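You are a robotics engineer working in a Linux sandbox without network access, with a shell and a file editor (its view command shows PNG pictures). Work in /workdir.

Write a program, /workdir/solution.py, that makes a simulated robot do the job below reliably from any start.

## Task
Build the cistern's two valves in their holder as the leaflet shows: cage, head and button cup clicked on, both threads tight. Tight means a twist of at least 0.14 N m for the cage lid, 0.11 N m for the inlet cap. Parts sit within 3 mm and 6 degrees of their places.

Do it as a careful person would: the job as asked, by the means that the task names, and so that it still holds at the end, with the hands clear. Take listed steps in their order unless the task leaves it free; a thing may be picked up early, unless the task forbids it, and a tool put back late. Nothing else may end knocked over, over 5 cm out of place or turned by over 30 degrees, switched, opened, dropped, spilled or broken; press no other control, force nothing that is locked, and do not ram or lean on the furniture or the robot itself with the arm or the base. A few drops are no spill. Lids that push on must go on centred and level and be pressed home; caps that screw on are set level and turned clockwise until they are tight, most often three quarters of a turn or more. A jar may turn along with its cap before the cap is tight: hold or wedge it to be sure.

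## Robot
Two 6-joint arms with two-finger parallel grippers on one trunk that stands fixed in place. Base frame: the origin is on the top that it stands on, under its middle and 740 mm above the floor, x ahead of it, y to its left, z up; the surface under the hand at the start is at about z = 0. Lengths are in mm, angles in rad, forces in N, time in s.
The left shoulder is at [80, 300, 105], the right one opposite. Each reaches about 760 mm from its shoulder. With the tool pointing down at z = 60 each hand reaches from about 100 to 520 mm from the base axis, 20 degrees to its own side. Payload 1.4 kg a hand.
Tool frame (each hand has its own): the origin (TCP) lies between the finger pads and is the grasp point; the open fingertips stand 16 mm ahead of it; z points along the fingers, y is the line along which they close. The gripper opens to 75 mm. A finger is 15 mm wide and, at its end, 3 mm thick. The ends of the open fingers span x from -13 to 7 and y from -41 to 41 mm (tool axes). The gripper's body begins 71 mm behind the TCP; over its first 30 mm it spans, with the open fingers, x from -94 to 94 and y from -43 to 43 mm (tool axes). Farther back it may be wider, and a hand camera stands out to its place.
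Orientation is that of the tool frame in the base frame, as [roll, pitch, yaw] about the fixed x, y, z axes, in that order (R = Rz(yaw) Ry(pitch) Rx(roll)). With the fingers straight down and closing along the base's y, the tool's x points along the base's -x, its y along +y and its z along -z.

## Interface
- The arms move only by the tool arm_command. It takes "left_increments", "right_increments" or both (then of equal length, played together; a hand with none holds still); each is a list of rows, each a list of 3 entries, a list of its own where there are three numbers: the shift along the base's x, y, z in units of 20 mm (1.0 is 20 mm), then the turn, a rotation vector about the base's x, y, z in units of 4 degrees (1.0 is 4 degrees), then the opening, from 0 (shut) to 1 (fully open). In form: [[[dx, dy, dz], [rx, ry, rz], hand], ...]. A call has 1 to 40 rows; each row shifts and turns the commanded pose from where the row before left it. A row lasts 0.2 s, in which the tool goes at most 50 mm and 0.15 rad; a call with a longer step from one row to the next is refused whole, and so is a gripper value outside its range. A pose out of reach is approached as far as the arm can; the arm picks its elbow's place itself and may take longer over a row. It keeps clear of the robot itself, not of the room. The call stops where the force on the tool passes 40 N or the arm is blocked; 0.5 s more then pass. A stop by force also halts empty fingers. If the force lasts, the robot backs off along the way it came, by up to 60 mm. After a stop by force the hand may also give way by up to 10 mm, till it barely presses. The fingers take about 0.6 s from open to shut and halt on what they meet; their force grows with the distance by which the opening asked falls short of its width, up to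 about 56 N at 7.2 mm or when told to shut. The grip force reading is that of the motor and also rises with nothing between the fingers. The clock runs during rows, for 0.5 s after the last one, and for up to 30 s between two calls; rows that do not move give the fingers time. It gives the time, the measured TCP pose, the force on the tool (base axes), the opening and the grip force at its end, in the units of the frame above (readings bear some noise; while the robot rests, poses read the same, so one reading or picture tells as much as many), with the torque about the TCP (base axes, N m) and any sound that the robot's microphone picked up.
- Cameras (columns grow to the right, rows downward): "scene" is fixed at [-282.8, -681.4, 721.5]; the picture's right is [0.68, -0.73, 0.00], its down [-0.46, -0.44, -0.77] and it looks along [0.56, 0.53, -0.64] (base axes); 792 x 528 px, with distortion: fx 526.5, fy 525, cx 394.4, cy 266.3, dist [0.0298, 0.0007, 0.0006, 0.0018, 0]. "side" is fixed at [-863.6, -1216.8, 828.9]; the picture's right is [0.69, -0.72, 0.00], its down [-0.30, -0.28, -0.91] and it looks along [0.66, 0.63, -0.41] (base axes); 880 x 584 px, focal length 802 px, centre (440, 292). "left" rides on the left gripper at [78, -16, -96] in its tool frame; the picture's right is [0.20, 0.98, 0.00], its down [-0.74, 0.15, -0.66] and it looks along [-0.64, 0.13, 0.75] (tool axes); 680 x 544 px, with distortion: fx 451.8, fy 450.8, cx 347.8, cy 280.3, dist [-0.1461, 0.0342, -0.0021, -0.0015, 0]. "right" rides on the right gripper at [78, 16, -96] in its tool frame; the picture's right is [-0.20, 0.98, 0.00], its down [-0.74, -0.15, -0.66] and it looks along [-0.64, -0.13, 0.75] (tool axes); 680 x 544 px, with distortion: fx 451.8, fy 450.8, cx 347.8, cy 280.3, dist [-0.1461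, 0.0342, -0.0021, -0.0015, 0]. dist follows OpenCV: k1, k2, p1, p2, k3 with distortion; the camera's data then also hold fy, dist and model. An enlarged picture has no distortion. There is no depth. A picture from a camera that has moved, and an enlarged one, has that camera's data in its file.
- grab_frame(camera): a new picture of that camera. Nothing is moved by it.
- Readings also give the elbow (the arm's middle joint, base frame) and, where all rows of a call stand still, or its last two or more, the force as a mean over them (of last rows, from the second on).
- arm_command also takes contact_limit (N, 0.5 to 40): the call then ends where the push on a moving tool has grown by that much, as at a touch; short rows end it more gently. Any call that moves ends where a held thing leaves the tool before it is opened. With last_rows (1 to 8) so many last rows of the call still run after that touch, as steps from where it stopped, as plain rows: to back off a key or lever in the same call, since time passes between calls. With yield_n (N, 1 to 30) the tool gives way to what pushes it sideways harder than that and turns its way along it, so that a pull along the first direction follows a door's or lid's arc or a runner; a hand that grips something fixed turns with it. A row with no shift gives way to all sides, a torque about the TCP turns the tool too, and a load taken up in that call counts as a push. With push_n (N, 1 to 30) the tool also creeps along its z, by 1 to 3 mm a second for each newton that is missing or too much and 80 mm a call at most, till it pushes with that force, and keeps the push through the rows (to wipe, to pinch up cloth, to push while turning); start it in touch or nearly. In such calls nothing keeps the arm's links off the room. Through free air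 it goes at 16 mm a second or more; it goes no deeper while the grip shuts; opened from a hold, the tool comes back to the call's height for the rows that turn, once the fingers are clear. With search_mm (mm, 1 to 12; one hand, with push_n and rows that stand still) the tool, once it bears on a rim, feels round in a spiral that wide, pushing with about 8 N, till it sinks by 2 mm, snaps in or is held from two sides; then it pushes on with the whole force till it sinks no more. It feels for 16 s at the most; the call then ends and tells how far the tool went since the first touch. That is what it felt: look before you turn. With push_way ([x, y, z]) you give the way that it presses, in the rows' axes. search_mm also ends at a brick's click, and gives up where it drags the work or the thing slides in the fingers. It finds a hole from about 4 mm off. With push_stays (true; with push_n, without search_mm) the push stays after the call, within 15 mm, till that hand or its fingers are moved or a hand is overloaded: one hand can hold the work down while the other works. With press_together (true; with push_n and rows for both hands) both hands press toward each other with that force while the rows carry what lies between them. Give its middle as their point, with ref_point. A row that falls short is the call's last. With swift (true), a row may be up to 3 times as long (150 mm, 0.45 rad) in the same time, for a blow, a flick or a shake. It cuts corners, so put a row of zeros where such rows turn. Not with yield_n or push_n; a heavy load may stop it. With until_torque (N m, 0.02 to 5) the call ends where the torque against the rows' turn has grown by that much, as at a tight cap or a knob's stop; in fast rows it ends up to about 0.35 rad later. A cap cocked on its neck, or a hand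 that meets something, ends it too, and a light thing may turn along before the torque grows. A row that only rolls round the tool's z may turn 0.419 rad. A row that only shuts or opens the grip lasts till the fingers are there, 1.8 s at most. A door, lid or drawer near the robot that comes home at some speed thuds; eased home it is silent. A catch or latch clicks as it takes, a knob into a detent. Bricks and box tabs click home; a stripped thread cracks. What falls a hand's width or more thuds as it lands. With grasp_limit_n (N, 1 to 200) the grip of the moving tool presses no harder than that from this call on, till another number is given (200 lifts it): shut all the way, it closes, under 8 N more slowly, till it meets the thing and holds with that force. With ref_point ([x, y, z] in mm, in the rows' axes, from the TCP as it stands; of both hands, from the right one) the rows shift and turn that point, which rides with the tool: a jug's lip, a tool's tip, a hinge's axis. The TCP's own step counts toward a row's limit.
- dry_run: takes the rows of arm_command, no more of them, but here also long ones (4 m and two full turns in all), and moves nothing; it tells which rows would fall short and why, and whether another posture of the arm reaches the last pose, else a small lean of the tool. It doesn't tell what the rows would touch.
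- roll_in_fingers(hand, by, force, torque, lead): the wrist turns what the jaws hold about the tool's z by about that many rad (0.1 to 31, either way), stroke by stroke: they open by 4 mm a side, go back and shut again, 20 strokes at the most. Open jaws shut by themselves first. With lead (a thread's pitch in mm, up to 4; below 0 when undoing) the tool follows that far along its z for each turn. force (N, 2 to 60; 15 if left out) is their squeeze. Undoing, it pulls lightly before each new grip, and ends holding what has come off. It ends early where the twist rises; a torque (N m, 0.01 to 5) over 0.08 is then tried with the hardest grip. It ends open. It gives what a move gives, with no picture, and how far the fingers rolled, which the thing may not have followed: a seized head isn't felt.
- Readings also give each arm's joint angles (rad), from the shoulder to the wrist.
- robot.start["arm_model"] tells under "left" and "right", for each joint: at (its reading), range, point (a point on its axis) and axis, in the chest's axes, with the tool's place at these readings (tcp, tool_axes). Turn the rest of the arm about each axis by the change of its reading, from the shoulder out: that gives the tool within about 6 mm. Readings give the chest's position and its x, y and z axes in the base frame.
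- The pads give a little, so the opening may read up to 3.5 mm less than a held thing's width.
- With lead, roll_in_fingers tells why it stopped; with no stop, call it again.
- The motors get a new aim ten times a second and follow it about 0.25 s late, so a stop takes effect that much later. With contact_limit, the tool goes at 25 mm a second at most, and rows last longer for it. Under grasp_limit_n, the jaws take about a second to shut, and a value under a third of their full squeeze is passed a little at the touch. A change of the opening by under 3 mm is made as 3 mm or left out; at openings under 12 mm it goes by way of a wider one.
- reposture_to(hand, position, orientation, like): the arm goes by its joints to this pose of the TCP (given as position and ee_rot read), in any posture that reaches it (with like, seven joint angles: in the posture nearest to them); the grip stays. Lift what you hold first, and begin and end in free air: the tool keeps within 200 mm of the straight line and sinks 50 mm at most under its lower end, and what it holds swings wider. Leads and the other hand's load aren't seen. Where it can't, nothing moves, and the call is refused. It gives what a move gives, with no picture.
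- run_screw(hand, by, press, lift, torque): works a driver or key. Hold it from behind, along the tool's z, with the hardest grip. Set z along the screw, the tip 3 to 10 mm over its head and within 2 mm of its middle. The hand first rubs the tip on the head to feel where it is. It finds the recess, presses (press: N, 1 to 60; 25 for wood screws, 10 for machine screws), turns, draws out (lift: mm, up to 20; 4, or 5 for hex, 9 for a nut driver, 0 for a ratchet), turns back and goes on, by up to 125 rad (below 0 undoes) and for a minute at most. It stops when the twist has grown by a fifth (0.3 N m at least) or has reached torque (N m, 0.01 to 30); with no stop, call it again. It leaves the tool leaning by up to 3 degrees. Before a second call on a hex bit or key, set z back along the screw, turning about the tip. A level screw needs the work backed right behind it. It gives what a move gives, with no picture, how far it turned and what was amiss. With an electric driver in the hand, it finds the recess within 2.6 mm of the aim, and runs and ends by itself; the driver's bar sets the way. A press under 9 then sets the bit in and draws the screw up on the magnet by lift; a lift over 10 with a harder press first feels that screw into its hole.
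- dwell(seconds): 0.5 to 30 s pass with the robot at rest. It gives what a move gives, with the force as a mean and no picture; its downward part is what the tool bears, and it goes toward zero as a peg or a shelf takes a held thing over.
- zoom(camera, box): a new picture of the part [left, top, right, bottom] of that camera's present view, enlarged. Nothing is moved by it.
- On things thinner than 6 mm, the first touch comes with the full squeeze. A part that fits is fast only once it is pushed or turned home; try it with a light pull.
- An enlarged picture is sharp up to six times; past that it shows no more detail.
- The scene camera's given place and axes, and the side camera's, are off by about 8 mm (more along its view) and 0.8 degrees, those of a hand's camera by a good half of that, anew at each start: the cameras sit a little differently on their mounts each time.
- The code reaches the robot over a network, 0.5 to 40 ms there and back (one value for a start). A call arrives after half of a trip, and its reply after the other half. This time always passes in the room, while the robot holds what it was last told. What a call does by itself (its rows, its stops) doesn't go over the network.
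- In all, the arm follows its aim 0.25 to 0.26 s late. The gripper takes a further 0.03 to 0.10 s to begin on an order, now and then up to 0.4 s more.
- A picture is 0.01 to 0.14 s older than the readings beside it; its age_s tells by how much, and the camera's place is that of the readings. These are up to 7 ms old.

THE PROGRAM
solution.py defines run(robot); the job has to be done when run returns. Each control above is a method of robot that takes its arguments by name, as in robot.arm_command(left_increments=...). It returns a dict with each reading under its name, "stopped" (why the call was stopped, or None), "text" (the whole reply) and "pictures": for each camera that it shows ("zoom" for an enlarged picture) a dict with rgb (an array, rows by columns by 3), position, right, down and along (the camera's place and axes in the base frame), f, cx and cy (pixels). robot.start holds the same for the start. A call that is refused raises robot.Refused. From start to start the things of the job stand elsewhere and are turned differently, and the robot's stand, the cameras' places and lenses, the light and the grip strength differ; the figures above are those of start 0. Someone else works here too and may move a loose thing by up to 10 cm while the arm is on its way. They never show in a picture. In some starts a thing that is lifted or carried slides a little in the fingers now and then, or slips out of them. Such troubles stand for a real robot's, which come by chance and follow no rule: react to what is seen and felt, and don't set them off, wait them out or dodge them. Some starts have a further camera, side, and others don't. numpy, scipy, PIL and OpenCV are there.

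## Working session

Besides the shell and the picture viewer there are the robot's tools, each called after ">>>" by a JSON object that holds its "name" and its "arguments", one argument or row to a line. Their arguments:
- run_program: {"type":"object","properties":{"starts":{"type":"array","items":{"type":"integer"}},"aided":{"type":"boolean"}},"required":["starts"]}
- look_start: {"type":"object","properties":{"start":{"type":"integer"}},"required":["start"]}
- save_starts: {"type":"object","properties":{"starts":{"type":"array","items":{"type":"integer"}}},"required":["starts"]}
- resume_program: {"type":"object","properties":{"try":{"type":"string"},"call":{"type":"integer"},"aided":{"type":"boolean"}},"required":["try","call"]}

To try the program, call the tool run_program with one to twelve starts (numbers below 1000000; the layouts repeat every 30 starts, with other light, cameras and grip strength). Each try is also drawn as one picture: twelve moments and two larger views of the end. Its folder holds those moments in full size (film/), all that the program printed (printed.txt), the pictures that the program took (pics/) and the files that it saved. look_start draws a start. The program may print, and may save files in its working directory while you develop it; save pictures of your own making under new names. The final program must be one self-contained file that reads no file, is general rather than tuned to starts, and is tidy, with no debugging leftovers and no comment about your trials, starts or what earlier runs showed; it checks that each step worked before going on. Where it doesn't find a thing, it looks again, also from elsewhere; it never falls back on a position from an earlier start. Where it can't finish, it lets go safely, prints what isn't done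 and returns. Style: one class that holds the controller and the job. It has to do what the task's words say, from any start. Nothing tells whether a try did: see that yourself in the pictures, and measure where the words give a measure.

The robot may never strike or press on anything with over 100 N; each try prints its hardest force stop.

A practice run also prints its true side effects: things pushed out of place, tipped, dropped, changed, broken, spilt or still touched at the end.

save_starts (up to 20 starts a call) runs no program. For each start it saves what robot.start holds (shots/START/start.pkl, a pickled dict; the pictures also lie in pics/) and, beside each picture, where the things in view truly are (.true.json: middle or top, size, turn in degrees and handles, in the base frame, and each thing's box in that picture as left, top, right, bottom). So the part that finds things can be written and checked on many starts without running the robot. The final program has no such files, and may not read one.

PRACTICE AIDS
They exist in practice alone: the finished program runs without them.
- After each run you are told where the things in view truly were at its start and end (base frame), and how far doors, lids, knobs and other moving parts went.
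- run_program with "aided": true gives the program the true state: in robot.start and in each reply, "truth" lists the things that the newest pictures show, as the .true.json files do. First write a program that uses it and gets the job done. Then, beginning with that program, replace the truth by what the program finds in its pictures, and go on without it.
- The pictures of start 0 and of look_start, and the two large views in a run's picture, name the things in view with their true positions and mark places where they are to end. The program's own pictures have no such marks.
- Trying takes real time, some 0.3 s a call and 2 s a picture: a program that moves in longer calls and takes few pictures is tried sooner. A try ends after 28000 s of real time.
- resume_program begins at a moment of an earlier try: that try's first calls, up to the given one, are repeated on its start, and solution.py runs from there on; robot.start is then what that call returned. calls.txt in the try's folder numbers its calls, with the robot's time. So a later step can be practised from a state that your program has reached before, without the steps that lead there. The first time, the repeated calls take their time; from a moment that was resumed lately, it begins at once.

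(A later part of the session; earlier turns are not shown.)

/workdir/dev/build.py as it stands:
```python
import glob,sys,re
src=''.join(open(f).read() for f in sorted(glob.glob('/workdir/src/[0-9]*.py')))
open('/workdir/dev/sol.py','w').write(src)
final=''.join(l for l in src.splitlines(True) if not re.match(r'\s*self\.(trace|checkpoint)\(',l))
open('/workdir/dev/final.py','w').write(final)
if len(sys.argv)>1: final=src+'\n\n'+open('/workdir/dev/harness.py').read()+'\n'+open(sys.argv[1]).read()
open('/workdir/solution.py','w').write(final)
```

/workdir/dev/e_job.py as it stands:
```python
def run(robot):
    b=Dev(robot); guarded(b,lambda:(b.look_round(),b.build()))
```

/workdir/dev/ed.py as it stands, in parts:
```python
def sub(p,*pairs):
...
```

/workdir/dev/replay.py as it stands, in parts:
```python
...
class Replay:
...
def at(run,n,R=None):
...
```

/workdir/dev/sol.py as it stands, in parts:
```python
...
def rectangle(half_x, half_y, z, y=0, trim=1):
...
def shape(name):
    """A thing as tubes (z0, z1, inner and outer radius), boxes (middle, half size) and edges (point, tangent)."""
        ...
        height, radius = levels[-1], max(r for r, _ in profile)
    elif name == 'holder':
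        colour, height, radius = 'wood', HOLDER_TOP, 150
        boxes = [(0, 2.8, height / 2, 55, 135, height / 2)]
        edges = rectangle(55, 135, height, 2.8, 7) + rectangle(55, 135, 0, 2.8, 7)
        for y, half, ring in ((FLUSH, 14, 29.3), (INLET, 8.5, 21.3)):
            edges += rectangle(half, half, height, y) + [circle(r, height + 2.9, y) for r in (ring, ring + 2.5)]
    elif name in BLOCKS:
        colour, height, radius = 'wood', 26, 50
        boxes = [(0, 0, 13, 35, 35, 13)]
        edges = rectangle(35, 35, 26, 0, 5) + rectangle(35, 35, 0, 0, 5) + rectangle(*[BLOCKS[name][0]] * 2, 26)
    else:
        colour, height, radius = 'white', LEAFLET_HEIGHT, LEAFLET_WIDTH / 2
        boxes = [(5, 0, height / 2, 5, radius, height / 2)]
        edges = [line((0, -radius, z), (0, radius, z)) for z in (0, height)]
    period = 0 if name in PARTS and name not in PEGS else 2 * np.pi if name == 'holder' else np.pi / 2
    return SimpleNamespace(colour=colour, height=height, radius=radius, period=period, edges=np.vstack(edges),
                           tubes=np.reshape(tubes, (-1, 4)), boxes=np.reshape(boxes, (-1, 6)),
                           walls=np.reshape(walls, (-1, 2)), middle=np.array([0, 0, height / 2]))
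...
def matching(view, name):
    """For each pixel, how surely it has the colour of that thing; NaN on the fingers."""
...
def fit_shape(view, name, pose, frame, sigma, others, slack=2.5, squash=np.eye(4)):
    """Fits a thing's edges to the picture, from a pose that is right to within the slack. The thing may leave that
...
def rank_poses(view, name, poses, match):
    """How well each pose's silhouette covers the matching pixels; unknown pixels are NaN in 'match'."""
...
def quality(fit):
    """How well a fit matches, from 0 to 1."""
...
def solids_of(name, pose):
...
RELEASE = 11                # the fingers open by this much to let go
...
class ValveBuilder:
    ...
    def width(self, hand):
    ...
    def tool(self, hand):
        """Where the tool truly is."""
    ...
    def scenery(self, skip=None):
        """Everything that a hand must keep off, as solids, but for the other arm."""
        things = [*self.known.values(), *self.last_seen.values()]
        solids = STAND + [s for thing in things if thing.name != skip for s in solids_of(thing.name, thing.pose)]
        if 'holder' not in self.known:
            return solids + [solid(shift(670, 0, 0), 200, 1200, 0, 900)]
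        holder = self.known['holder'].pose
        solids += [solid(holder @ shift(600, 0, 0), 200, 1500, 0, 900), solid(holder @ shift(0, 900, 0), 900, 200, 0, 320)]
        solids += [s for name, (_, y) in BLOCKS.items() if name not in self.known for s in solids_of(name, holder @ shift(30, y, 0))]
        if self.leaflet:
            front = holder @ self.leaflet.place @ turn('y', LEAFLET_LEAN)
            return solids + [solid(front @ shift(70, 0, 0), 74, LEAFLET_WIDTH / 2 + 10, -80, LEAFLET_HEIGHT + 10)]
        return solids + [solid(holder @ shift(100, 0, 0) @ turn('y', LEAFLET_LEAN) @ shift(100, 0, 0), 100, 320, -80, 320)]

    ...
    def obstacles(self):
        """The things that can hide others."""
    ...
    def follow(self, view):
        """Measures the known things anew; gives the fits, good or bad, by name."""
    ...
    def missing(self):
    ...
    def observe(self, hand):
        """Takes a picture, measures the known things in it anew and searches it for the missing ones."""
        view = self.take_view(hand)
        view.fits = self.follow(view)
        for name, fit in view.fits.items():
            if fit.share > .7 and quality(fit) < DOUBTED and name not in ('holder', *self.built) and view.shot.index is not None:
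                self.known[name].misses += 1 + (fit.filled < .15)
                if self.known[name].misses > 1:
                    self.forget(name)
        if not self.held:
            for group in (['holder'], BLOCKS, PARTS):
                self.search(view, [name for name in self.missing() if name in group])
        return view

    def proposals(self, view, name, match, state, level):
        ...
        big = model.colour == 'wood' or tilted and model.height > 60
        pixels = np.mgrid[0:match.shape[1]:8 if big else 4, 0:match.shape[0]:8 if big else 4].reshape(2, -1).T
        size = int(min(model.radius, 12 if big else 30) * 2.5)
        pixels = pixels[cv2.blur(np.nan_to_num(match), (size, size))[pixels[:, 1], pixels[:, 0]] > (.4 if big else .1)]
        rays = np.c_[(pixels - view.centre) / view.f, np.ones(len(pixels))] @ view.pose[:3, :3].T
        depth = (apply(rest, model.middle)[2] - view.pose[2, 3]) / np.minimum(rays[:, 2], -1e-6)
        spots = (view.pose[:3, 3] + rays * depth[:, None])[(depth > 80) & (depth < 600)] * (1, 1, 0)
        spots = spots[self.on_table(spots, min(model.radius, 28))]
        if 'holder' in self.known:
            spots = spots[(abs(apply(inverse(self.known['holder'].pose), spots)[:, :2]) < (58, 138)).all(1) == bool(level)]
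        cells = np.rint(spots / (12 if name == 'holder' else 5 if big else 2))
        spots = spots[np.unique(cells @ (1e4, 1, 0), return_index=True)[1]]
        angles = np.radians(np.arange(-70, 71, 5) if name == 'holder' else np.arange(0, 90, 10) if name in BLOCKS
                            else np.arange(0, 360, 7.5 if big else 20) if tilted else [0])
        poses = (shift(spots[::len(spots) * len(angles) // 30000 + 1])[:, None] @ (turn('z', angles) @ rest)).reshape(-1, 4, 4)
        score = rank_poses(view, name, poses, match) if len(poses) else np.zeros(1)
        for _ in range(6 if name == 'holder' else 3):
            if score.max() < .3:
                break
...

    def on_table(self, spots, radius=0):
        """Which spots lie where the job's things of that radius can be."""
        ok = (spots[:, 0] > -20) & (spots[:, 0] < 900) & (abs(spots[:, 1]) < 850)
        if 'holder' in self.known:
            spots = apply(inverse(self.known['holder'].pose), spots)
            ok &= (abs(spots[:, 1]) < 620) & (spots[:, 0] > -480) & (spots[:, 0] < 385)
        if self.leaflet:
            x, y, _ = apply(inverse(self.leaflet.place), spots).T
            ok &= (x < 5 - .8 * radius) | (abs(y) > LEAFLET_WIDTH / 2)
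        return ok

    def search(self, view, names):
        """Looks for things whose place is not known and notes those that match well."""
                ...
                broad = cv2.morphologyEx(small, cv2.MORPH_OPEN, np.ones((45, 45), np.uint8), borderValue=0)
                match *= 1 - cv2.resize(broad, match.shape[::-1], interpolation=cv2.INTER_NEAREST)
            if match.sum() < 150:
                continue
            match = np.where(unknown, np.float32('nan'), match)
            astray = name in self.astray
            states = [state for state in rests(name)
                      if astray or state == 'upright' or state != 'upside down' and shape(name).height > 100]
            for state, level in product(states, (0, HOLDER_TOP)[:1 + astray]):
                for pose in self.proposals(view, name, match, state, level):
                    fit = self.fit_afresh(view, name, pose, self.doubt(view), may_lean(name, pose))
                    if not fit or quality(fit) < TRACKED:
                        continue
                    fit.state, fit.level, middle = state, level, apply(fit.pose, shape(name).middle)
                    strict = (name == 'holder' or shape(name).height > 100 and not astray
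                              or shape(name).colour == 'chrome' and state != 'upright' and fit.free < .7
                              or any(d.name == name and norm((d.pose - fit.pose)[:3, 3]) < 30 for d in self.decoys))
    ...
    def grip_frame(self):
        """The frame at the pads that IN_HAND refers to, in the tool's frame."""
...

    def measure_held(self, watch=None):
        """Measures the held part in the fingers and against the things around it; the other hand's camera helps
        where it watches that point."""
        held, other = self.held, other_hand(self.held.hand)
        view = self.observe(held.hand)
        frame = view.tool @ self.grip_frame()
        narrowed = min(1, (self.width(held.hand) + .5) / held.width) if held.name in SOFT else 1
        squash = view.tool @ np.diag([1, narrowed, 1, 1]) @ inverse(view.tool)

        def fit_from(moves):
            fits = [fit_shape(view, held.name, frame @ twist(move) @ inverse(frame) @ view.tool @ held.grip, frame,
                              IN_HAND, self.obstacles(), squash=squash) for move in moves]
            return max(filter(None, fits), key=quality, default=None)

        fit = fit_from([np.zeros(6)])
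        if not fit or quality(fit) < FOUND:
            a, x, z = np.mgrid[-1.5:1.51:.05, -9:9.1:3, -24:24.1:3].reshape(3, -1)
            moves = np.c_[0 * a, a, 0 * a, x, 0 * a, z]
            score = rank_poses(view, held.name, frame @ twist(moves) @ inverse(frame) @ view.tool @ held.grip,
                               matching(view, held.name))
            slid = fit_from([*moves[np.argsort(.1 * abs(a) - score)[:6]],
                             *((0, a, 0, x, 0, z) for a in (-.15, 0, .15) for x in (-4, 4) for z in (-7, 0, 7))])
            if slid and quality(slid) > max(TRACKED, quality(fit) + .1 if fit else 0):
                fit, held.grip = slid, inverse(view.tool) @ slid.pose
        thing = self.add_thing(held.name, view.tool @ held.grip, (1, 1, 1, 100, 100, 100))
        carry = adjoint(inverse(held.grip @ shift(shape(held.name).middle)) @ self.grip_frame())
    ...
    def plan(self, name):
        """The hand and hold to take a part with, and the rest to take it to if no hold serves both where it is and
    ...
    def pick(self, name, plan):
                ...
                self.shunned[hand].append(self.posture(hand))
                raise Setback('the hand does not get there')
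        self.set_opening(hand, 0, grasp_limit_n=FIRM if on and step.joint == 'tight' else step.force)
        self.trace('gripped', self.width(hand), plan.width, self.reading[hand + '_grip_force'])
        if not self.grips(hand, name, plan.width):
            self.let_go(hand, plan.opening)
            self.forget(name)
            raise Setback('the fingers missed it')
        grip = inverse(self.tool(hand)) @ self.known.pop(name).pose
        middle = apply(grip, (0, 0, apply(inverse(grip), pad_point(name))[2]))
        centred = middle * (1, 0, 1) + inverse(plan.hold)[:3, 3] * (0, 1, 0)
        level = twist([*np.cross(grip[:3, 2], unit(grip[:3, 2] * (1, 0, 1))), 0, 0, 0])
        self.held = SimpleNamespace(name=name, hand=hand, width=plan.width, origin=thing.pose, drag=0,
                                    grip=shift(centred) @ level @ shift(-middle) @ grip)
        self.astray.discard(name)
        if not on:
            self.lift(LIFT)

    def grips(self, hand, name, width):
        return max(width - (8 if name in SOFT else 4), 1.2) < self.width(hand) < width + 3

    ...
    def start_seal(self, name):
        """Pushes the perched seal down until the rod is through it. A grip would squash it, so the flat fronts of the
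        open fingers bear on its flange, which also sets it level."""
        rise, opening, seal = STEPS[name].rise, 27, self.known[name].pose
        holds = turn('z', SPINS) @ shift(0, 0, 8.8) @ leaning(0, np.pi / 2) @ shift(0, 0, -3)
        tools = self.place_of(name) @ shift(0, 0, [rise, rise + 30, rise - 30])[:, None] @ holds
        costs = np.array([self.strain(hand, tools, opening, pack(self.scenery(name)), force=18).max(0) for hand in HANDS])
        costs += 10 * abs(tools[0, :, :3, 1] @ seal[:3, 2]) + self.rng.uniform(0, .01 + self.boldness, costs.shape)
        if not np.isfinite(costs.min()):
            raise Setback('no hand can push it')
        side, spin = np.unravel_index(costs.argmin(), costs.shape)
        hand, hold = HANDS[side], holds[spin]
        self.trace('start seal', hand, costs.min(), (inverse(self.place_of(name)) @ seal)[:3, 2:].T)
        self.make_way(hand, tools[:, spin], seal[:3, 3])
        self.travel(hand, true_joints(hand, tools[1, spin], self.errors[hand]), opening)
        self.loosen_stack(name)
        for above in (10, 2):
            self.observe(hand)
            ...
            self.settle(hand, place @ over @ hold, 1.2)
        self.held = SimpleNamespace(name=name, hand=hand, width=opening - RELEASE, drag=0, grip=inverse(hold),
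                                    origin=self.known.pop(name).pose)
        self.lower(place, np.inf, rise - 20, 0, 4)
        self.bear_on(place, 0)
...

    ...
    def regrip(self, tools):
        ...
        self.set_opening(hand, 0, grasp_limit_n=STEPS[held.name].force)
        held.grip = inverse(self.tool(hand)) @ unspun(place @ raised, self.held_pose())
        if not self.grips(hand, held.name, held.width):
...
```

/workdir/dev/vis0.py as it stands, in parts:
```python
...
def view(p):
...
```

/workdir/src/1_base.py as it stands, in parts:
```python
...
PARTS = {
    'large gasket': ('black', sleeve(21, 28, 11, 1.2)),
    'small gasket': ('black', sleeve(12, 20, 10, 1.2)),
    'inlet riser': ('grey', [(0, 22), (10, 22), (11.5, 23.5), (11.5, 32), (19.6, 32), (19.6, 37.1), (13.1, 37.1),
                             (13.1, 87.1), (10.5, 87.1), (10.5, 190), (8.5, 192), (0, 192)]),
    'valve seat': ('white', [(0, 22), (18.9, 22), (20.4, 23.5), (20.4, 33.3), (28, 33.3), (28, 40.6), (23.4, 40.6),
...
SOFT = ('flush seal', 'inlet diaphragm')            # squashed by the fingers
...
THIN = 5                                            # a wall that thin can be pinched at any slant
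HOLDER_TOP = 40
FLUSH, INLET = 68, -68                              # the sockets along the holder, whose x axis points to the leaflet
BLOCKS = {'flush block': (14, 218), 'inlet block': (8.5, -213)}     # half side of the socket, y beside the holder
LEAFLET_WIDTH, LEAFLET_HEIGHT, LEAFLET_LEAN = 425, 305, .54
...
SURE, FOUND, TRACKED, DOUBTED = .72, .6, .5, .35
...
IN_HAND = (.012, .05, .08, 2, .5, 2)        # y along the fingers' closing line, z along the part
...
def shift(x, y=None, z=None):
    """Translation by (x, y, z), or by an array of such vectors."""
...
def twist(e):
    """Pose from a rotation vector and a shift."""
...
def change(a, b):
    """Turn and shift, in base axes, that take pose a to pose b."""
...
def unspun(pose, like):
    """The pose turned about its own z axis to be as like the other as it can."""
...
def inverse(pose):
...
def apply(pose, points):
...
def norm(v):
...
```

```bash
cd /workdir/dev; export OMP_NUM_THREADS=1; python - <<'EOF'
from ed import *
sub('4', """        solids += [s for name, (_, y) in BLOCKS.items() if name not in self.known for s in solids_of(name, holder @ shift(30, y, 0))]
""", "")
sub('1', "BLOCKS = {'flush block': (14, 218), 'inlet block': (8.5, -213)}     # half side of the socket, y beside the holder",
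 "BLOCKS = {'flush block': 14, 'inlet block': 8.5}    # spare stands beside the holder: half side of the socket",
 "HOLDER_TOP = 40\n", "HOLDER_TOP, BLOCK_TOP = 40, 26\n")
sub('2', """        colour, height, radius = 'wood', 26, 50
        boxes = [(0, 0, 13, 35, 35, 13)]
        edges = rectangle(35, 35, 26, 0, 5) + rectangle(35, 35, 0, 0, 5) + rectangle(*[BLOCKS[name][0]] * 2, 26)""",
"""        colour, height, radius = 'wood', BLOCK_TOP, 50
        boxes = [(0, 0, height / 2, 35, 35, height / 2)]
        edges = rectangle(35, 35, height, 0, 5) + rectangle(35, 35, 0, 0, 5) + rectangle(*[BLOCKS[name]] * 2, height)""")
sub('5', """        if 'holder' in self.known:
            spots = spots[(abs(apply(inverse(self.known['holder'].pose), spots)[:, :2]) < (58, 138)).all(1) == bool(level)]
""", "        spots = spots[self.level_at(spots) == level]\n",
"""            for group in (['holder'], BLOCKS, PARTS):
                self.search(view, [name for name in self.missing() if name in group])
""", """            for group in (['holder'], BLOCKS, PARTS):
                if group is not BLOCKS or 'holder' in self.known:       # an end of the holder looks like a block
                    self.search(view, [name for name in self.missing() if name in group])
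""",
"product(states, (0, HOLDER_TOP)[:1 + astray])", "product(states, (0, HOLDER_TOP, BLOCK_TOP) if astray else (0,))",
"    def on_table(self, spots, radius=0):", '''    def level_at(self, spots):
        """The height of the face that a thing would rest on at each spot: the table's, the holder's or a block's."""
        level = np.zeros(len(spots))
        for thing in (self.known[name] for name in ('holder', *BLOCKS) if name in self.known):
            box, = shape(thing.name).boxes
            level[(abs(apply(inverse(thing.pose), spots) - box[:3])[:, :2] < box[3:5]).all(1)] = shape(thing.name).height
        return level

    def on_table(self, spots, radius=0):''')
EOF
python build.py e_job.py; cat t41.py | head -30; sed -n '/plan button cup/,$p' ../runs/052_start61/out.txt | head -90 | cut -c1-110; python mv.py 052_start61 985 1030
```

```text
from replay import *
def state(run,n):
    b=ValveBuilder.__new__(ValveBuilder); b.__dict__.update(pickle.load(open(rundir(run)+f'/st/{n}.pkl','rb'))); b.trace=print; return b
if __name__=='__main__':
    for n in (29,31,33,36,185,192):
        b=state('041_start4',n)
        for h in HANDS:
            q=b.posture(h); fr=links(h,q)
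            m,t,_=b.spheres(h,q[None],[b.width(h)]); g=sphere_gaps(m,t[:,3],b.room(h),100)[0]
            print(n,h,q,'elbow',fr[1][:3,3].round(),'wrist',fr[2][:3,3].round(),fr[3][:3,3].round(),'tcp',fr[4][:3,3].round(),'gap %.0f'%g.min(),m[0,g.argmin()].round())
    print(b.known['holder'].pose[:3,3],b.known['height ring'].pose[:3,3])
867 plan button cup cost 0.7 right h19 t44 open 74 rest None
878 gripped 48.70 50.00 49.70
880  held r 0.58 dg 13.8d 17.0 
883  held r 0.53 lz 0.34 dg 0.3d 0.5 off 1.0d 1.1 -0.8 38.3
891  held r 0.58 lz 0.35 dg 0.6d 0.4 off 2.8d 1.3 -1.1 23.8
899  held r 0.61 lz 0.34 dg 0.4d 3.5 off 2.5d 5.7 -5.9 24.6
907  held r 0.60 lz 0.36 dg 0.1d 0.4 off 2.6d 3.9 -3.3 24.1
908   lower 0 [ 8.7  0.2 25.1] 48.70
909   lower 4 [ 1.7  0.6 23.7] 48.70
910   lower 8 [ 0.5 -0.2 22.7] 48.70
918   lower 0 [ 5.6  1.6 24.8] 48.70
919   lower 4 [ 1.7  0.9 23.8] 48.70
920   lower 8 [ 1.5 -0.2 22.7] 48.70
928   lower 0 [ 6.3  0.8 24.4] 48.70
929   lower 4 [ 2.1  0.8 23.8] 48.70
930   lower 8 [ 1.5  0.2 22.6] 48.70
938   lower 0 [ 6.2  2.2 24.8] 48.70
939   lower 4 [ 1.9  1.2 23.5] 48.70
940   lower 8 [ 1.8  0.1 22.5] 48.70
948   lower 0 [ 2.9  0.7 24.2] 48.70
949   lower 4 [ 2.1  1.  23.6] 48.70
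950   lower 8 [ 1.7 -0.3 22.4] 48.70
958  held r 0.63 lz 0.39 dg 1.7d 5.7 off 3.0d -3.8 3.2 25.5
966  held r 0.57 lz 0.31 dg 1.7d 0.6 off 3.6d 2.7 -2.0 26.1
974  held r 0.58 lz 0.32 dg 0.3d 0.2 off 2.8d 4.6 -3.5 26.5
982  held r 0.63 lz 0.35 dg 0.3d 0.5 off 2.7d 5.9 -4.2 26.4
983   lower 0 [ 7.9  1.7 27. ] 48.70
984   lower 4 [ 2.7  0.7 26.1] 48.70
985   lower 8 [ 1.4 -1.  25.2] 48.70
993   lower 0 [ 4.6  0.7 27.2] 48.70
994   lower 4 [ 1.7  0.6 26. ] 48.70
995   lower 8 [ 0.4  0.5 25.2] 48.70
1003   lower 0 [ 5.8  0.9 27.1] 48.70
1004   lower 4 [ 2.8  1.  26.1] 48.70
1005   lower 8 [ 1.2  0.5 25.5] 48.70
1013   lower 0 [ 5.7  1.8 26.8] 48.70
1014   lower 4 [ 3.1  1.8 25.9] 48.70
1015   lower 8 [ 1.2  0.9 24.9] 48.70
1023   lower 0 [ 3.7  1.2 26.7] 48.70
1024   lower 4 [ 1.7  1.5 25.7] 48.70
1025   lower 8 [-1.5  0.2 24.6] 48.70
1027 SETBACK button cup it does not go on
1030  held r 0.54 dg 1.3d 0.4 
1036  held r 0.57 lz 0.30 dg 0.1d 0.5 off 2.7d -0.3 2.8 25.8
1044  held r 0.62 lz 0.34 dg 0.7d 0.7 off 1.9d 5.2 -1.5 25.4
1052  held r 0.60 lz 0.33 dg 0.1d 0.1 off 2.6d 6.2 -2.3 25.4
1060  held r 0.61 lz 0.37 dg 0.2d 0.3 off 2.4d 7.4 -3.7 25.9
1061   lower 0 [ 8.2  3.5 26.3] 48.70
1062   lower 4 [ 2.8  2.  25.3] 48.70
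1063   lower 8 [ 0.4  1.7 24.3] 48.70
1071   lower 0 [ 3.9  2.4 25.9] 48.70
1072   lower 4 [ 1.6  2.3 25.1] 48.70
1073   lower 8 [-0.5  1.7 24. ] 48.70
1081   lower 0 [ 6.6  1.5 26.2] 48.70
1082   lower 4 [ 3.9  1.6 25.4] 48.70
1083   lower 8 [ 0.9  0.8 23.9] 48.70
1091   lower 0 [ 5.3  2.8 25.9] 48.70
1092   lower 4 [ 2.   2.4 24.8] 48.70
1093   lower 8 [-0.4  1.7 23.7] 48.70
1101   lower 0 [ 3.9  3.1 25.7] 48.70
1102   lower 4 [-0.4  2.3 24.6] 48.70
1103   lower 8 [-2.   1.7 23.1] 48.70
1104   lower 0 [ 4.2  2.5 25.6] 48.70
1105   lower 4 [ 2.5  1.9 24.7] 48.70
1106   lower 8 [ 0.5  1.4 23.5] 48.70
1114  held r 0.50 lz 0.38 dg 0.0d 0.0 off 2.9d 0.6 1.1 25.1
1122  held r 0.59 lz 0.33 dg 0.6d 1.0 off 2.8d 3.9 -3.1 25.1
1130  held r 0.58 lz 0.37 dg 0.2d 0.5 off 2.5d 6.6 -4.7 25.2
1138  held r 0.58 lz 0.34 dg 0.2d 0.5 off 2.5d 7.0 -4.8 25.3
1139   lower 0 [ 9.5  2.8 26.1] 48.70
1140   lower 4 [ 1.6  0.2 24.2] 48.70
1141   lower 0 [ 5.2  1.  25.5] 48.70
1142   lower 4 [ 1.1  0.  24.2] 48.70
1143   lower 8 [ 0.4 -0.5 23.1] 48.70
1151   lower 0 [ 5.4  0.6 25.3] 48.70
1152   lower 4 [ 1.7 -0.1 24.1] 48.70
1153   lower 8 [ 0.5 -0.9 23.2] 48.70
1161   lower 0 [ 5.8  1.1 25.4] 48.70
1162   lower 4 [ 2.2  0.2 24.1] 48.70
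1163   lower 8 [ 0.8 -0.4 23.1] 48.70
1171   lower 0 [ 3.2  1.5 24.9] 48.70
1172   lower 4 [ 1.2  0.5 23.9] 48.70
1173   lower 8 [ 0.8 -0.7 22.6] 48.70
1181   lower 0 [ 4.2  1.1 25.3] 48.70
1182   lower 4 [ 1.6  0.4 23.9] 48.70
1183   lower 8 [ 1.2 -0.3 23.1] 48.70
1185 SETBACK button cup it does not go on
1188  held r 0.47 dg 0.0d 0.0 
1188 SETBACK button cup there is no place to put it down
1191  held r 0.46 dg 0.0d 0.0 
1
```

View /workdir/pics/m1.png

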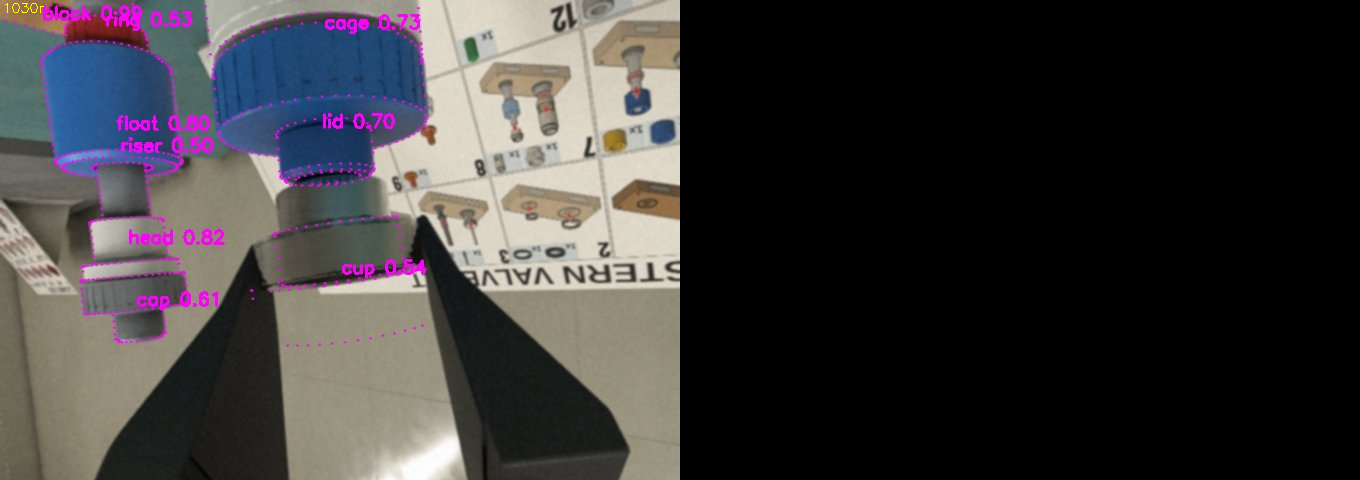

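```bash
cd /workdir/dev; export OMP_NUM_THREADS=1; cat replay.py | head -50; python mv.py 052_start61 876 892; grep -h -A3 "plan button cup\|plan full flush ring" ../runs/05[12]*/out.txt | grep held | awk '{printf "%s/%s ", $4, ($5=="dg"?$6"/"$7:$6)}'
```

```text
import json, glob, pickle, re, time, sys, os
from sol import *
import sol
from mont import mont
np.set_printoptions(precision=2,suppress=True,linewidth=200)
def pic(f):
    p=json.load(open(f[:-3]+'json')); p['rgb']=cv2.imread(f)[:,:,::-1].copy(); return p
def rundir(run): return min(glob.glob(f'/workdir/runs/{run}*'),key=len)
class Replay:
    def __init__(s,run):
        s.dir=rundir(run); s.log=pickle.load(open(s.dir+'/log.pkl','rb'))
        s.start={**s.log[0]['r'],'pictures':{h:pic(f'{s.dir}/pics/000_{h}.png') for h in HANDS if os.path.exists(f'{s.dir}/pics/000_{h}.png')}}
        s.shots=[l for l in s.log if l['control'] in('grab_frame','zoom')]; s.byn={l['n']:l for l in s.log}
        fs=sorted([f for f in glob.glob(s.dir+'/pics/*.png') if '/000_' not in f],key=lambda f:int(f.split('/')[-1].split('_')[0]))
        for l,f in zip(s.shots[::-1],fs[::-1]): l['file']=f
    def reply(s,l):
        k='zoom' if l['control']=='zoom' else l['args']['camera']
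        return {**l['r'],'pictures':{k:pic(l['file'])}}
    def grab_frame(s,camera,box=None): return s.reply(s.cur)
    zoom=grab_frame
def show(v,name,f,size=300,scale=None):
    c=f.uv.mean(0); half=max(np.ptp(f.uv,axis=0).max()*.62,25); k=size/2/half
    M=np.float32([[k,0,size/2-k*c[0]],[0,k,size/2-k*c[1]]]); im=np.uint8(np.clip(cv2.warpAffine(v.image,M,(size,size),flags=cv2.INTER_CUBIC),0,255))
    for x,y in (f.uv-c)*k+size/2: cv2.circle(im,(int(x*16),int(y*16)),12,(255,0,255),-1,cv2.LINE_AA,4)
    cv2.putText(im,'%s q%.2f r%.2f c%.2f'%(name.split()[-1],quality(f),f.rim,f.creases),(2,size-22),0,.45,(255,255,0)); cv2.putText(im,'f%.2f s%.2f fr%.2f sh%.2f st%.1f'%(f.filled,f.spilled,f.free,f.share,f.strain),(2,size-6),0,.45,(255,255,0))
    return im
def load(run,tag):
    b=ValveBuilder.__new__(ValveBuilder); b.__dict__.update(pickle.load(open(rundir(run)+f'/ck_{tag}.pkl','rb'))); b.robot=Replay(run); return b
def view_of(b,n):
    l=b.robot.cur=b.robot.byn[n]; h=l['args']['camera']; b.reading.update(l['r']); b.watching[h]=None; b.play={k:np.zeros(6) for k in HANDS}
    if l['control']=='zoom': b.zoom_box=lambda *a:None
    return b.take_view(h,None if l['control']=='grab_frame' else 0)
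def at(run,n,R=None):
    "the state just before picture call n, and that view"
    b=ValveBuilder.__new__(ValveBuilder); b.__dict__.update(pickle.load(open(rundir(run)+f'/st/{n-1}.pkl','rb'))); b.robot=R or Replay(run); b.glimpses=[]
    if not hasattr(b,'tables'): b.tables={h:[np.array(TABLE_HUE)] for h in HANDS}
    l=b.robot.cur=b.robot.byn[n]; b.zoom_box=lambda *a:None
    return b,b.take_view(l['args']['camera'],None if l['control']=='grab_frame' else 0)
5
0.63/0.5d/0.3 0.53/0.52 0.88/0.2d/0.3 0.72/0.67 0.64/1.3d/2.6 0.64/0.1d/1.4 0.65/0.6d/1.0 0.71/0.83 0.95/0.4d/0.8 0.70/0.86 0.53/0.9d/1.4 0.56/0.66 0.86/0.2d/0.3 0.73/0.83 0.75/0.4d/1.0 0.72/0.5d/0.2 0.69/0.4d/1.7 0.59/0.76 0.94/0.1d/0.8 0.80/0.72 0.78/0.1d/1.2 0.63/0.74 0.72/0.0d/0.8 0.71/0.84 0.65/0.5d/0.4 0.65/0.63 0.88/0.0d/0.8 0.67/0.84 0.65/0.3d/0.3 0.64/0.70 0.91/0.1d/0.5 0.69/0.86 0.75/0.8d/0.7 0.75/0.2d/0.1 0.57/0.8d/0.8 0.53/0.69 0.77/1.2d/0.3 0.72/0.76 0.54/0.2d/0.8 0.55/0.73 0.82/0.0d/0.5 0.70/0.89 0.62/0.1d/0.8 0.59/0.69 0.72/1.4d/0.1 0.71/0.87 0.75/0.5d/0.4 0.69/0.71 0.79/2.1d/1.3 0.64/0.72 0.79/0.3d/1.1 0.76/0.71 0.90/0.5d/1.5 0.75/0.73 0.58/13.8d/17.0 0.53/0.34 0.58/0.2d/0.9 0.67/0.67 0.93/0.1d/0.9 0.76/0.90 0.63/0.3d/0.8 0.68/0.58 0.93/0.3d/0.5 0.72/0.75 0.84/0.2d/0.7 0.62/0.59 0.86/0.3d/0.4 0.82/0.71 0.74/0.8d/0.3 0.70/0.62 0.93/0.3d/0.8 0.76/0.72 0.73/0.4d/0.6 0.64/0.60 0.72/2.0d/0.2 0.72/0.72 0.84/0.1d/1.4 0.74/0.75 0.76/1.9d/1.7 0.74/0.76 
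```

View /workdir/pics/m1.png

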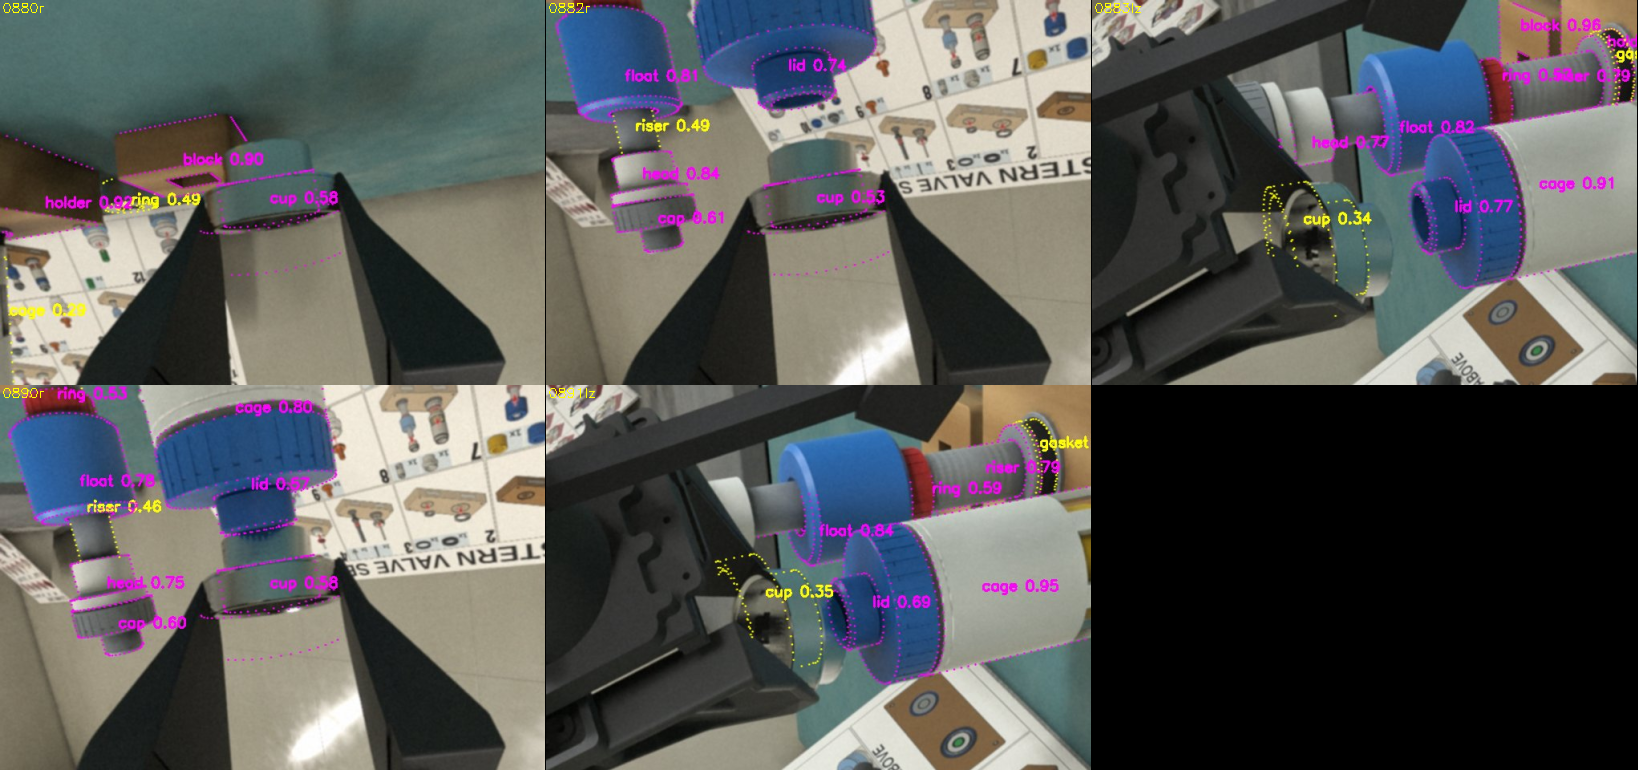

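```bash
cd /workdir/dev; export OMP_NUM_THREADS=1; python - <<'EOF'
from ed import *
sub('5', '''        def fit_from(moves):
            fits = [fit_shape(view, held.name, frame @ twist(move) @ inverse(frame) @ view.tool @ held.grip, frame,
                              IN_HAND, self.obstacles(), squash=squash) for move in moves]
            return max(filter(None, fits), key=quality, default=None)

        fit = fit_from([np.zeros(6)])
        if not fit or quality(fit) < FOUND:
            a, x, z = np.mgrid[-1.5:1.51:.05, -9:9.1:3, -24:24.1:3].reshape(3, -1)
            moves = np.c_[0 * a, a, 0 * a, x, 0 * a, z]
            score = rank_poses(view, held.name, frame @ twist(moves) @ inverse(frame) @ view.tool @ held.grip,
                               matching(view, held.name))
            slid = fit_from([*moves[np.argsort(.1 * abs(a) - score)[:6]],
                             *((0, a, 0, x, 0, z) for a in (-.15, 0, .15) for x in (-4, 4) for z in (-7, 0, 7))])
            if slid and quality(slid) > max(TRACKED, quality(fit) + .1 if fit else 0):
                fit, held.grip = slid, inverse(view.tool) @ slid.pose
''', '''        fit = self.fit_in_hand(view, frame, squash)
''', '''    def measure_held(self, watch=None):''', '''    def fit_in_hand(self, view, frame, squash):
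        """Fits the held part. If that goes badly it may have slid in the fingers; the farther from where it was taken,
        the better the fit has to be for that to be believed."""
        held, pose, taken = self.held, view.tool @ self.held.grip, view.tool @ self.held.taken

        def fit_from(start):
            return fit_shape(view, held.name, start, frame, IN_HAND, self.obstacles(), squash=squash)

        def merit(fit):
            slip = change(frame, fit.pose @ inverse(taken) @ frame)
            return quality(fit) - min(.012 * norm(slip * (15, 15, 15, 1, 1, 1)), .17)

        fit = fit_from(pose)
        if fit and merit(fit) >= FOUND:
            return fit
        a, x, z = np.mgrid[-1.5:1.51:.05, -9:9.1:3, -24:24.1:3].reshape(3, -1)
        starts = frame @ twist(np.c_[0 * a, a, 0 * a, x, 0 * a, z]) @ inverse(frame) @ pose
        score = rank_poses(view, held.name, starts, matching(view, held.name)) - .1 * abs(a)
        near = twist([(0, a, 0, x, 0, z) for a in (-.15, 0, .15) for x in (-4, 4) for z in (-7, 0, 7)])
        starts = [taken, *starts[np.argsort(-score)[:6]], *frame @ near @ inverse(frame) @ pose]
        slid = max(filter(None, map(fit_from, starts)), key=merit, default=None)
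        if slid and merit(slid) > max(TRACKED - .03, merit(fit) + .06 if fit else 0):
            fit, held.grip = slid, inverse(view.tool) @ slid.pose
        return fit

    def measure_held(self, watch=None):''')
sub('7', '''        self.held = SimpleNamespace(name=name, hand=hand, width=plan.width, origin=thing.pose, drag=0,
                                    grip=shift(centred) @ level @ shift(-middle) @ grip)
''', '''        self.take_hold(name, hand, plan.width, shift(centred) @ level @ shift(-middle) @ grip)
''', "        grip = inverse(self.tool(hand)) @ self.known.pop(name).pose\n", "        grip = inverse(self.tool(hand)) @ self.known[name].pose\n",
"        self.astray.discard(name)\n        if not on:", "        if not on:",
'''        self.held = SimpleNamespace(name=name, hand=hand, width=opening - RELEASE, drag=0, grip=inverse(hold),
                                    origin=self.known.pop(name).pose)
''', "        self.take_hold(name, hand, opening - RELEASE, inverse(hold))\n",
"    def grips(self, hand, name, width):", '''    def take_hold(self, name, hand, width, grip):
        """Notes that the part now goes with the hand; the grip is its pose in the tool's frame."""
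        self.held = SimpleNamespace(name=name, hand=hand, width=width, grip=grip, taken=grip, drag=0,
                                    origin=self.known.pop(name).pose)
        self.astray.discard(name)

    def grips(self, hand, name, width):''',
"        held.grip = inverse(self.tool(hand)) @ unspun(place @ raised", "        held.grip = held.taken = inverse(self.tool(hand)) @ unspun(place @ raised")
EOF
python build.py e_job.py; cat > t60.py <<'EOF'
from replay import *
from multiprocessing import Pool
jobs=[]
for d in sorted(glob.glob('/workdir/runs/05[12]*')):
    first=None
    for l in open(d+'/out.txt'):
        if 'gripped' in l: first=None
        m=re.match(r'(\d+) +held (\w) ([-\d.]+) (\wz [-\d.]+ )?dg ([\d.]+)d ([\d.]+)',l)
        if m:
            n=int(m[1])-bool(m[4]); first=first or n
            if float(m[5])>4 or float(m[6])>7 or (float(m[3])<.5) or d.endswith('052_start61') and 880<n<900: jobs.append((d.split('/')[-1],n,first,l.strip()))
def f(j):
    run,n,first,l=j
    try:
        R=Replay(run); b0,_=at(run,first,R); b,v=at(run,n,R); b.held.taken=b0.held.grip; g=b.held.grip
        v.fits=b.follow(v); h=b.held; fr=v.tool@b.grip_frame()
        nar=min(1,(b.width(h.hand)+.5)/h.width) if h.name in SOFT else 1
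        fit=b.fit_in_hand(v,fr,v.tool@np.diag([1,nar,1,1])@inverse(v.tool))
        d=change(v.tool@g,fit.pose) if fit else np.zeros(6)
        return '%s %s | %s -> %.2f %s %.1fd %.1f'%(run,h.name,l[:48],quality(fit) if fit else -1,'SLID' if h.grip is not g else '',np.degrees(norm(d[:3])),norm(d[3:]))
    except Exception as e: return run+repr(e)
print(len(jobs))
with Pool(8) as p: print('\n'.join(p.map(f,jobs[:70])))
EOF
python t60.py
```

```text
94
051_start11 large gasket | 53  held l 0.47 rz 0.52 dg 0.1d 0.4 off 0.1d -1. -> 0.47  0.5d 0.5
051_start14 small gasket | 67  held r 0.94 dg 4.8d 4.6 -> 0.94 SLID 4.8d 4.6
051_start14 inlet riser | 93  held r 0.78 lz 0.81 dg 6.0d 0.7 off 0.9d -2. -> 0.78  6.0d 0.5
051_start14 valve seat | 139  held r 0.77 lz 0.77 dg 4.3d 0.6 off 1.3d -4 -> 0.77  1.0d 0.9
051_start15 inlet cap | 647  held r 0.49 lz 0.65 dg 0.6d 2.0 off 0.3d 0. -> 0.58 SLID 1.0d 1.6
051_start18 inlet riser | 151  held r 0.69 lz 0.74 dg 5.5d 2.6 off 1.1d 1. -> 0.69  2.7d 1.4
051_start18 valve seat | 180  held l 0.69 rz 0.84 dg 7.3d 0.3 off 1.4d -5 -> 0.69  0.4d 0.3
051_start19 large gasket | 91  held r 0.89 dg 6.3d 2.6 -> 0.89 SLID 2.5d 2.6
051_start24 inlet riser | 142  held l 0.61 rz 0.75 dg 6.2d 1.1 off 0.3d -1 -> 0.61  1.4d 2.4
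051_start24 inlet riser | 154  held l 0.60 rz 0.67 dg 4.3d 0.3 off 0.1d -0 -> 0.60  5.4d 0.3
051_start24 inlet riser | 218  held l 0.64 rz 0.80 dg 34.4d 0.5 off 0.4d - -> 0.64  0.6d 0.9
051_start26 small gasket | 81  held r 0.47 lz 0.64 dg 0.2d 0.4 off 0.3d 0.4 -> 0.47  0.5d 0.5
051_start26 inlet riser | 103  held r 0.75 lz 0.85 dg 37.9d 1.1 off 1.6d - -> 0.75  0.3d 0.3
051_start26 inlet riser | 107  held r 0.76 lz 0.81 dg 4.1d 1.2 off 0.9d -1 -> 0.76  0.9d 1.3
051_start26 valve seat | 143  held r 0.84 lz 0.80 dg 5.3d 0.2 off 0.9d -4 -> 0.84  0.1d 0.3
051_start27 inlet riser | 167  held r 0.70 lz 0.84 dg 5.0d 1.8 off 1.5d -4 -> 0.70  2.4d 0.8
051_start27 cage lid | 635  held r 0.69 dg 5.0d 2.3 -> 0.69 SLID 5.0d 2.5
051_start28 inlet riser | 125  held l 0.63 rz 0.77 dg 5.0d 0.5 off 0.6d 0. -> 0.63  0.3d 0.9
051_start28 inlet riser | 131  held l 0.65 rz 0.80 dg 9.3d 0.6 off 0.5d 1. -> 0.65  0.2d 0.5
051_start28 valve seat | 176  held r 0.47 lz 0.79 dg 2.0d 2.7 off 0.4d 1. -> 0.47  1.0d 1.5
051_start28 valve seat | 184  held r 0.48 lz 0.83 dg 0.6d 0.4 off 0.1d -0 -> 0.48  0.8d 1.9
051_start28 valve seat | 188  held r 0.48 lz 0.80 dg 0.2d 0.2 off 0.3d -0 -> 0.48  0.7d 1.7
051_start28 flush seal | 276  held l 0.85 rz 0.82 dg 4.8d 2.1 off 4.7d 0. -> 0.85 SLID 5.0d 2.1
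051_start29 large gasket | 51  held l 0.46 rz 0.46 dg 0.0d 0.0 off 0.2d 0.5 -> 0.46  0.3d 0.5
051_start6 valve seat | 181  held l 0.73 rz 0.81 dg 4.4d 0.2 off 0.8d -2 -> 0.73  0.1d 0.1
051_start6 valve cage | 539  held l 0.38 dg 0.0d 0.0 -> 0.38  1.7d 0.7
051_start6 valve cage | 542  held l 0.36 dg 0.0d 0.0 -> 0.36  1.9d 0.8
051_start6 valve cage | 545  held l 0.38 dg 0.0d 0.0 -> 0.38  1.8d 0.8
051_start6 valve cage | 551  held l 0.71 dg 4.8d 3.8 -> 0.71 SLID 4.8d 3.8
052_start60 inlet riser | 140  held l 0.84 rz 0.76 dg 4.7d 0.4 off 1.1d -2 -> 0.84  0.1d 0.1
052_start60 inlet riser | 231  held l 0.44 dg 0.0d 0.0 -> 0.52 SLID 8.1d 21.2
052_start60 inlet riser | 237  held l 0.55 rz 0.86 dg 5.3d 14.4 off 1.5d - -> 0.53 SLID 6.5d 17.4
052_start60 inlet riser | 245  held l 0.55 rz 0.84 dg 4.4d 3.0 off 1.0d 0. -> 0.55  0.4d 1.1
052_start60 half flush stud | 921  held r 0.66 lz 0.49 dg 8.5d 2.9 off 8.0d 1. -> 0.66 SLID 8.7d 2.9
052_start60 half flush stud | 925  held r 0.64 lz 0.55 dg 5.7d 2.4 off 5.9d -1 -> 0.64  2.6d 0.1
052_start61 inlet riser | 100  held r 0.76 lz 0.68 dg 11.1d 0.5 off 0.8d - -> 0.76  0.1d 0.2
052_start61 inlet riser | 103  held r 0.73 lz 0.69 dg 16.3d 0.2 off 0.4d - -> 0.73  0.1d 0.4
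052_start61 flush seal | 361  held r 0.77 lz 0.74 dg 10.5d 3.3 off 7.5d 0 -> 0.77 SLID 10.1d 3.4
052_start61 flush seal | 396  held r 0.74 lz 0.73 dg 4.9d 2.3 off 4.7d 0. -> 0.74 SLID 4.3d 2.6
052_start61 button cup | 880  held r 0.58 dg 13.8d 17.0 -> 0.43  3.0d 4.5
052_start61 button cup | 883  held r 0.53 lz 0.34 dg 0.3d 0.5 off 1.0d 1. -> 0.53  1.6d 0.6
052_start61 button cup | 891  held r 0.58 lz 0.35 dg 0.6d 0.4 off 2.8d 1. -> 0.58  0.9d 0.5
052_start61 button cup | 899  held r 0.61 lz 0.34 dg 0.4d 3.5 off 2.5d 5. -> 0.47  1.2d 0.5
052_start61 button cup | 1188  held r 0.47 dg 0.0d 0.0 -> 0.47  3.4d 2.1
052_start61 button cup | 1191  held r 0.46 dg 0.0d 0.0 -> 0.46  1.2d 1.1
052_start61 button cup | 1197  held r 0.49 lz 0.46 dg 0.0d 0.0 off 3.3d - -> 0.49  1.8d 0.6
052_start61 button cup | 1213  held r 0.48 lz 0.45 dg 0.0d 0.0 off 2.8d 6 -> 0.48  1.2d 1.1
052_start62 inlet riser | 97  held r 0.80 dg 4.7d 0.3 -> 0.80  5.1d 0.7
052_start62 flush seal | 266  held r 0.56 lz 0.74 dg 11.2d 4.2 off 9.6d 0 -> 0.56 SLID 11.0d 4.4
052_start64 inlet riser | 143  held l 0.76 dg 5.0d 1.8 -> 0.76 SLID 4.9d 1.8
052_start64 valve cage | 476  held l 0.41 rz 0.56 dg 3.2d 6.3 off 2.9d 4. -> 0.51 SLID 3.1d 7.0
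052_start64 valve cage | 481  held l 0.49 rz 0.96 dg 0.2d 0.3 off 0.5d -0 -> 0.49  0.4d 0.9
052_start65 inlet riser | 94  held r 0.86 lz 0.72 dg 8.5d 0.1 off 0.2d -1. -> 0.86  0.3d 1.0
052_start65 inlet riser | 98  held r 0.88 lz 0.74 dg 9.3d 0.5 off 0.1d -1. -> 0.88  0.3d 0.9
052_start65 valve seat | 150  held l 0.79 rz 0.76 dg 30.2d 0.1 off 0.4d 2 -> 0.79  0.2d 0.2
052_start65 valve seat | 153  held l 0.78 rz 0.82 dg 5.0d 0.4 off 1.0d -2 -> 0.78  0.2d 0.3
052_start65 inlet float | 337  held l 0.85 rz 0.91 dg 1.4d 9.7 off 1.5d 3. -> 0.85 SLID 1.2d 9.9
052_start65 cage lid | 741  held l 0.62 rz 0.50 dg 10.7d 7.8 off 11.1d  -> 0.62 SLID 10.6d 7.9
052_start66 valve seat | 204  held l 0.73 rz 0.68 dg 4.4d 0.1 off 0.2d -1 -> 0.73  0.4d 0.2
052_start66 valve seat | 209  held l 0.77 rz 0.68 dg 7.0d 0.9 off 0.0d -1 -> 0.77  0.3d 0.2
052_start66 valve seat | 215  held l 0.76 rz 0.76 dg 16.5d 1.2 off 0.2d - -> 0.76  0.2d 0.8
052_start67 inlet riser | 115  held r 0.72 lz 0.74 dg 52.8d 0.2 off 1.9d - -> 0.72  1.9d 5.1
052_start67 inlet riser | 118  held r 0.70 lz 0.76 dg 5.9d 1.0 off 0.8d -3 -> 0.75 SLID 53.0d 2.2
052_start67 valve seat | 164  held l 0.70 rz 0.74 dg 5.5d 0.2 off 1.3d -5 -> 0.70  0.4d 0.2
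052_start68 inlet riser | 111  held r 0.75 dg 4.5d 0.6 -> 0.75  4.5d 0.6
052_start68 inlet riser | 113  held r 0.78 dg 6.8d 2.9 -> 0.78  6.9d 2.7
052_start68 flush seal | 273  held r 0.75 lz 0.67 dg 5.3d 1.0 off 6.0d 0. -> 0.75  5.6d 1.6
052_start69 inlet riser | 100  held l 0.39 dg 0.0d 0.0 -> 0.39  0.9d 1.6
052_start69 inlet riser | 106  held l 0.41 rz -1.00 dg 0.0d 0.0 off 1.1d - -> 0.41  0.6d 1.4
052_start69 inlet riser | 114  held l 0.36 rz -1.00 dg 0.0d 0.0 off 0.3d - -> 0.36  0.4d 0.9
```

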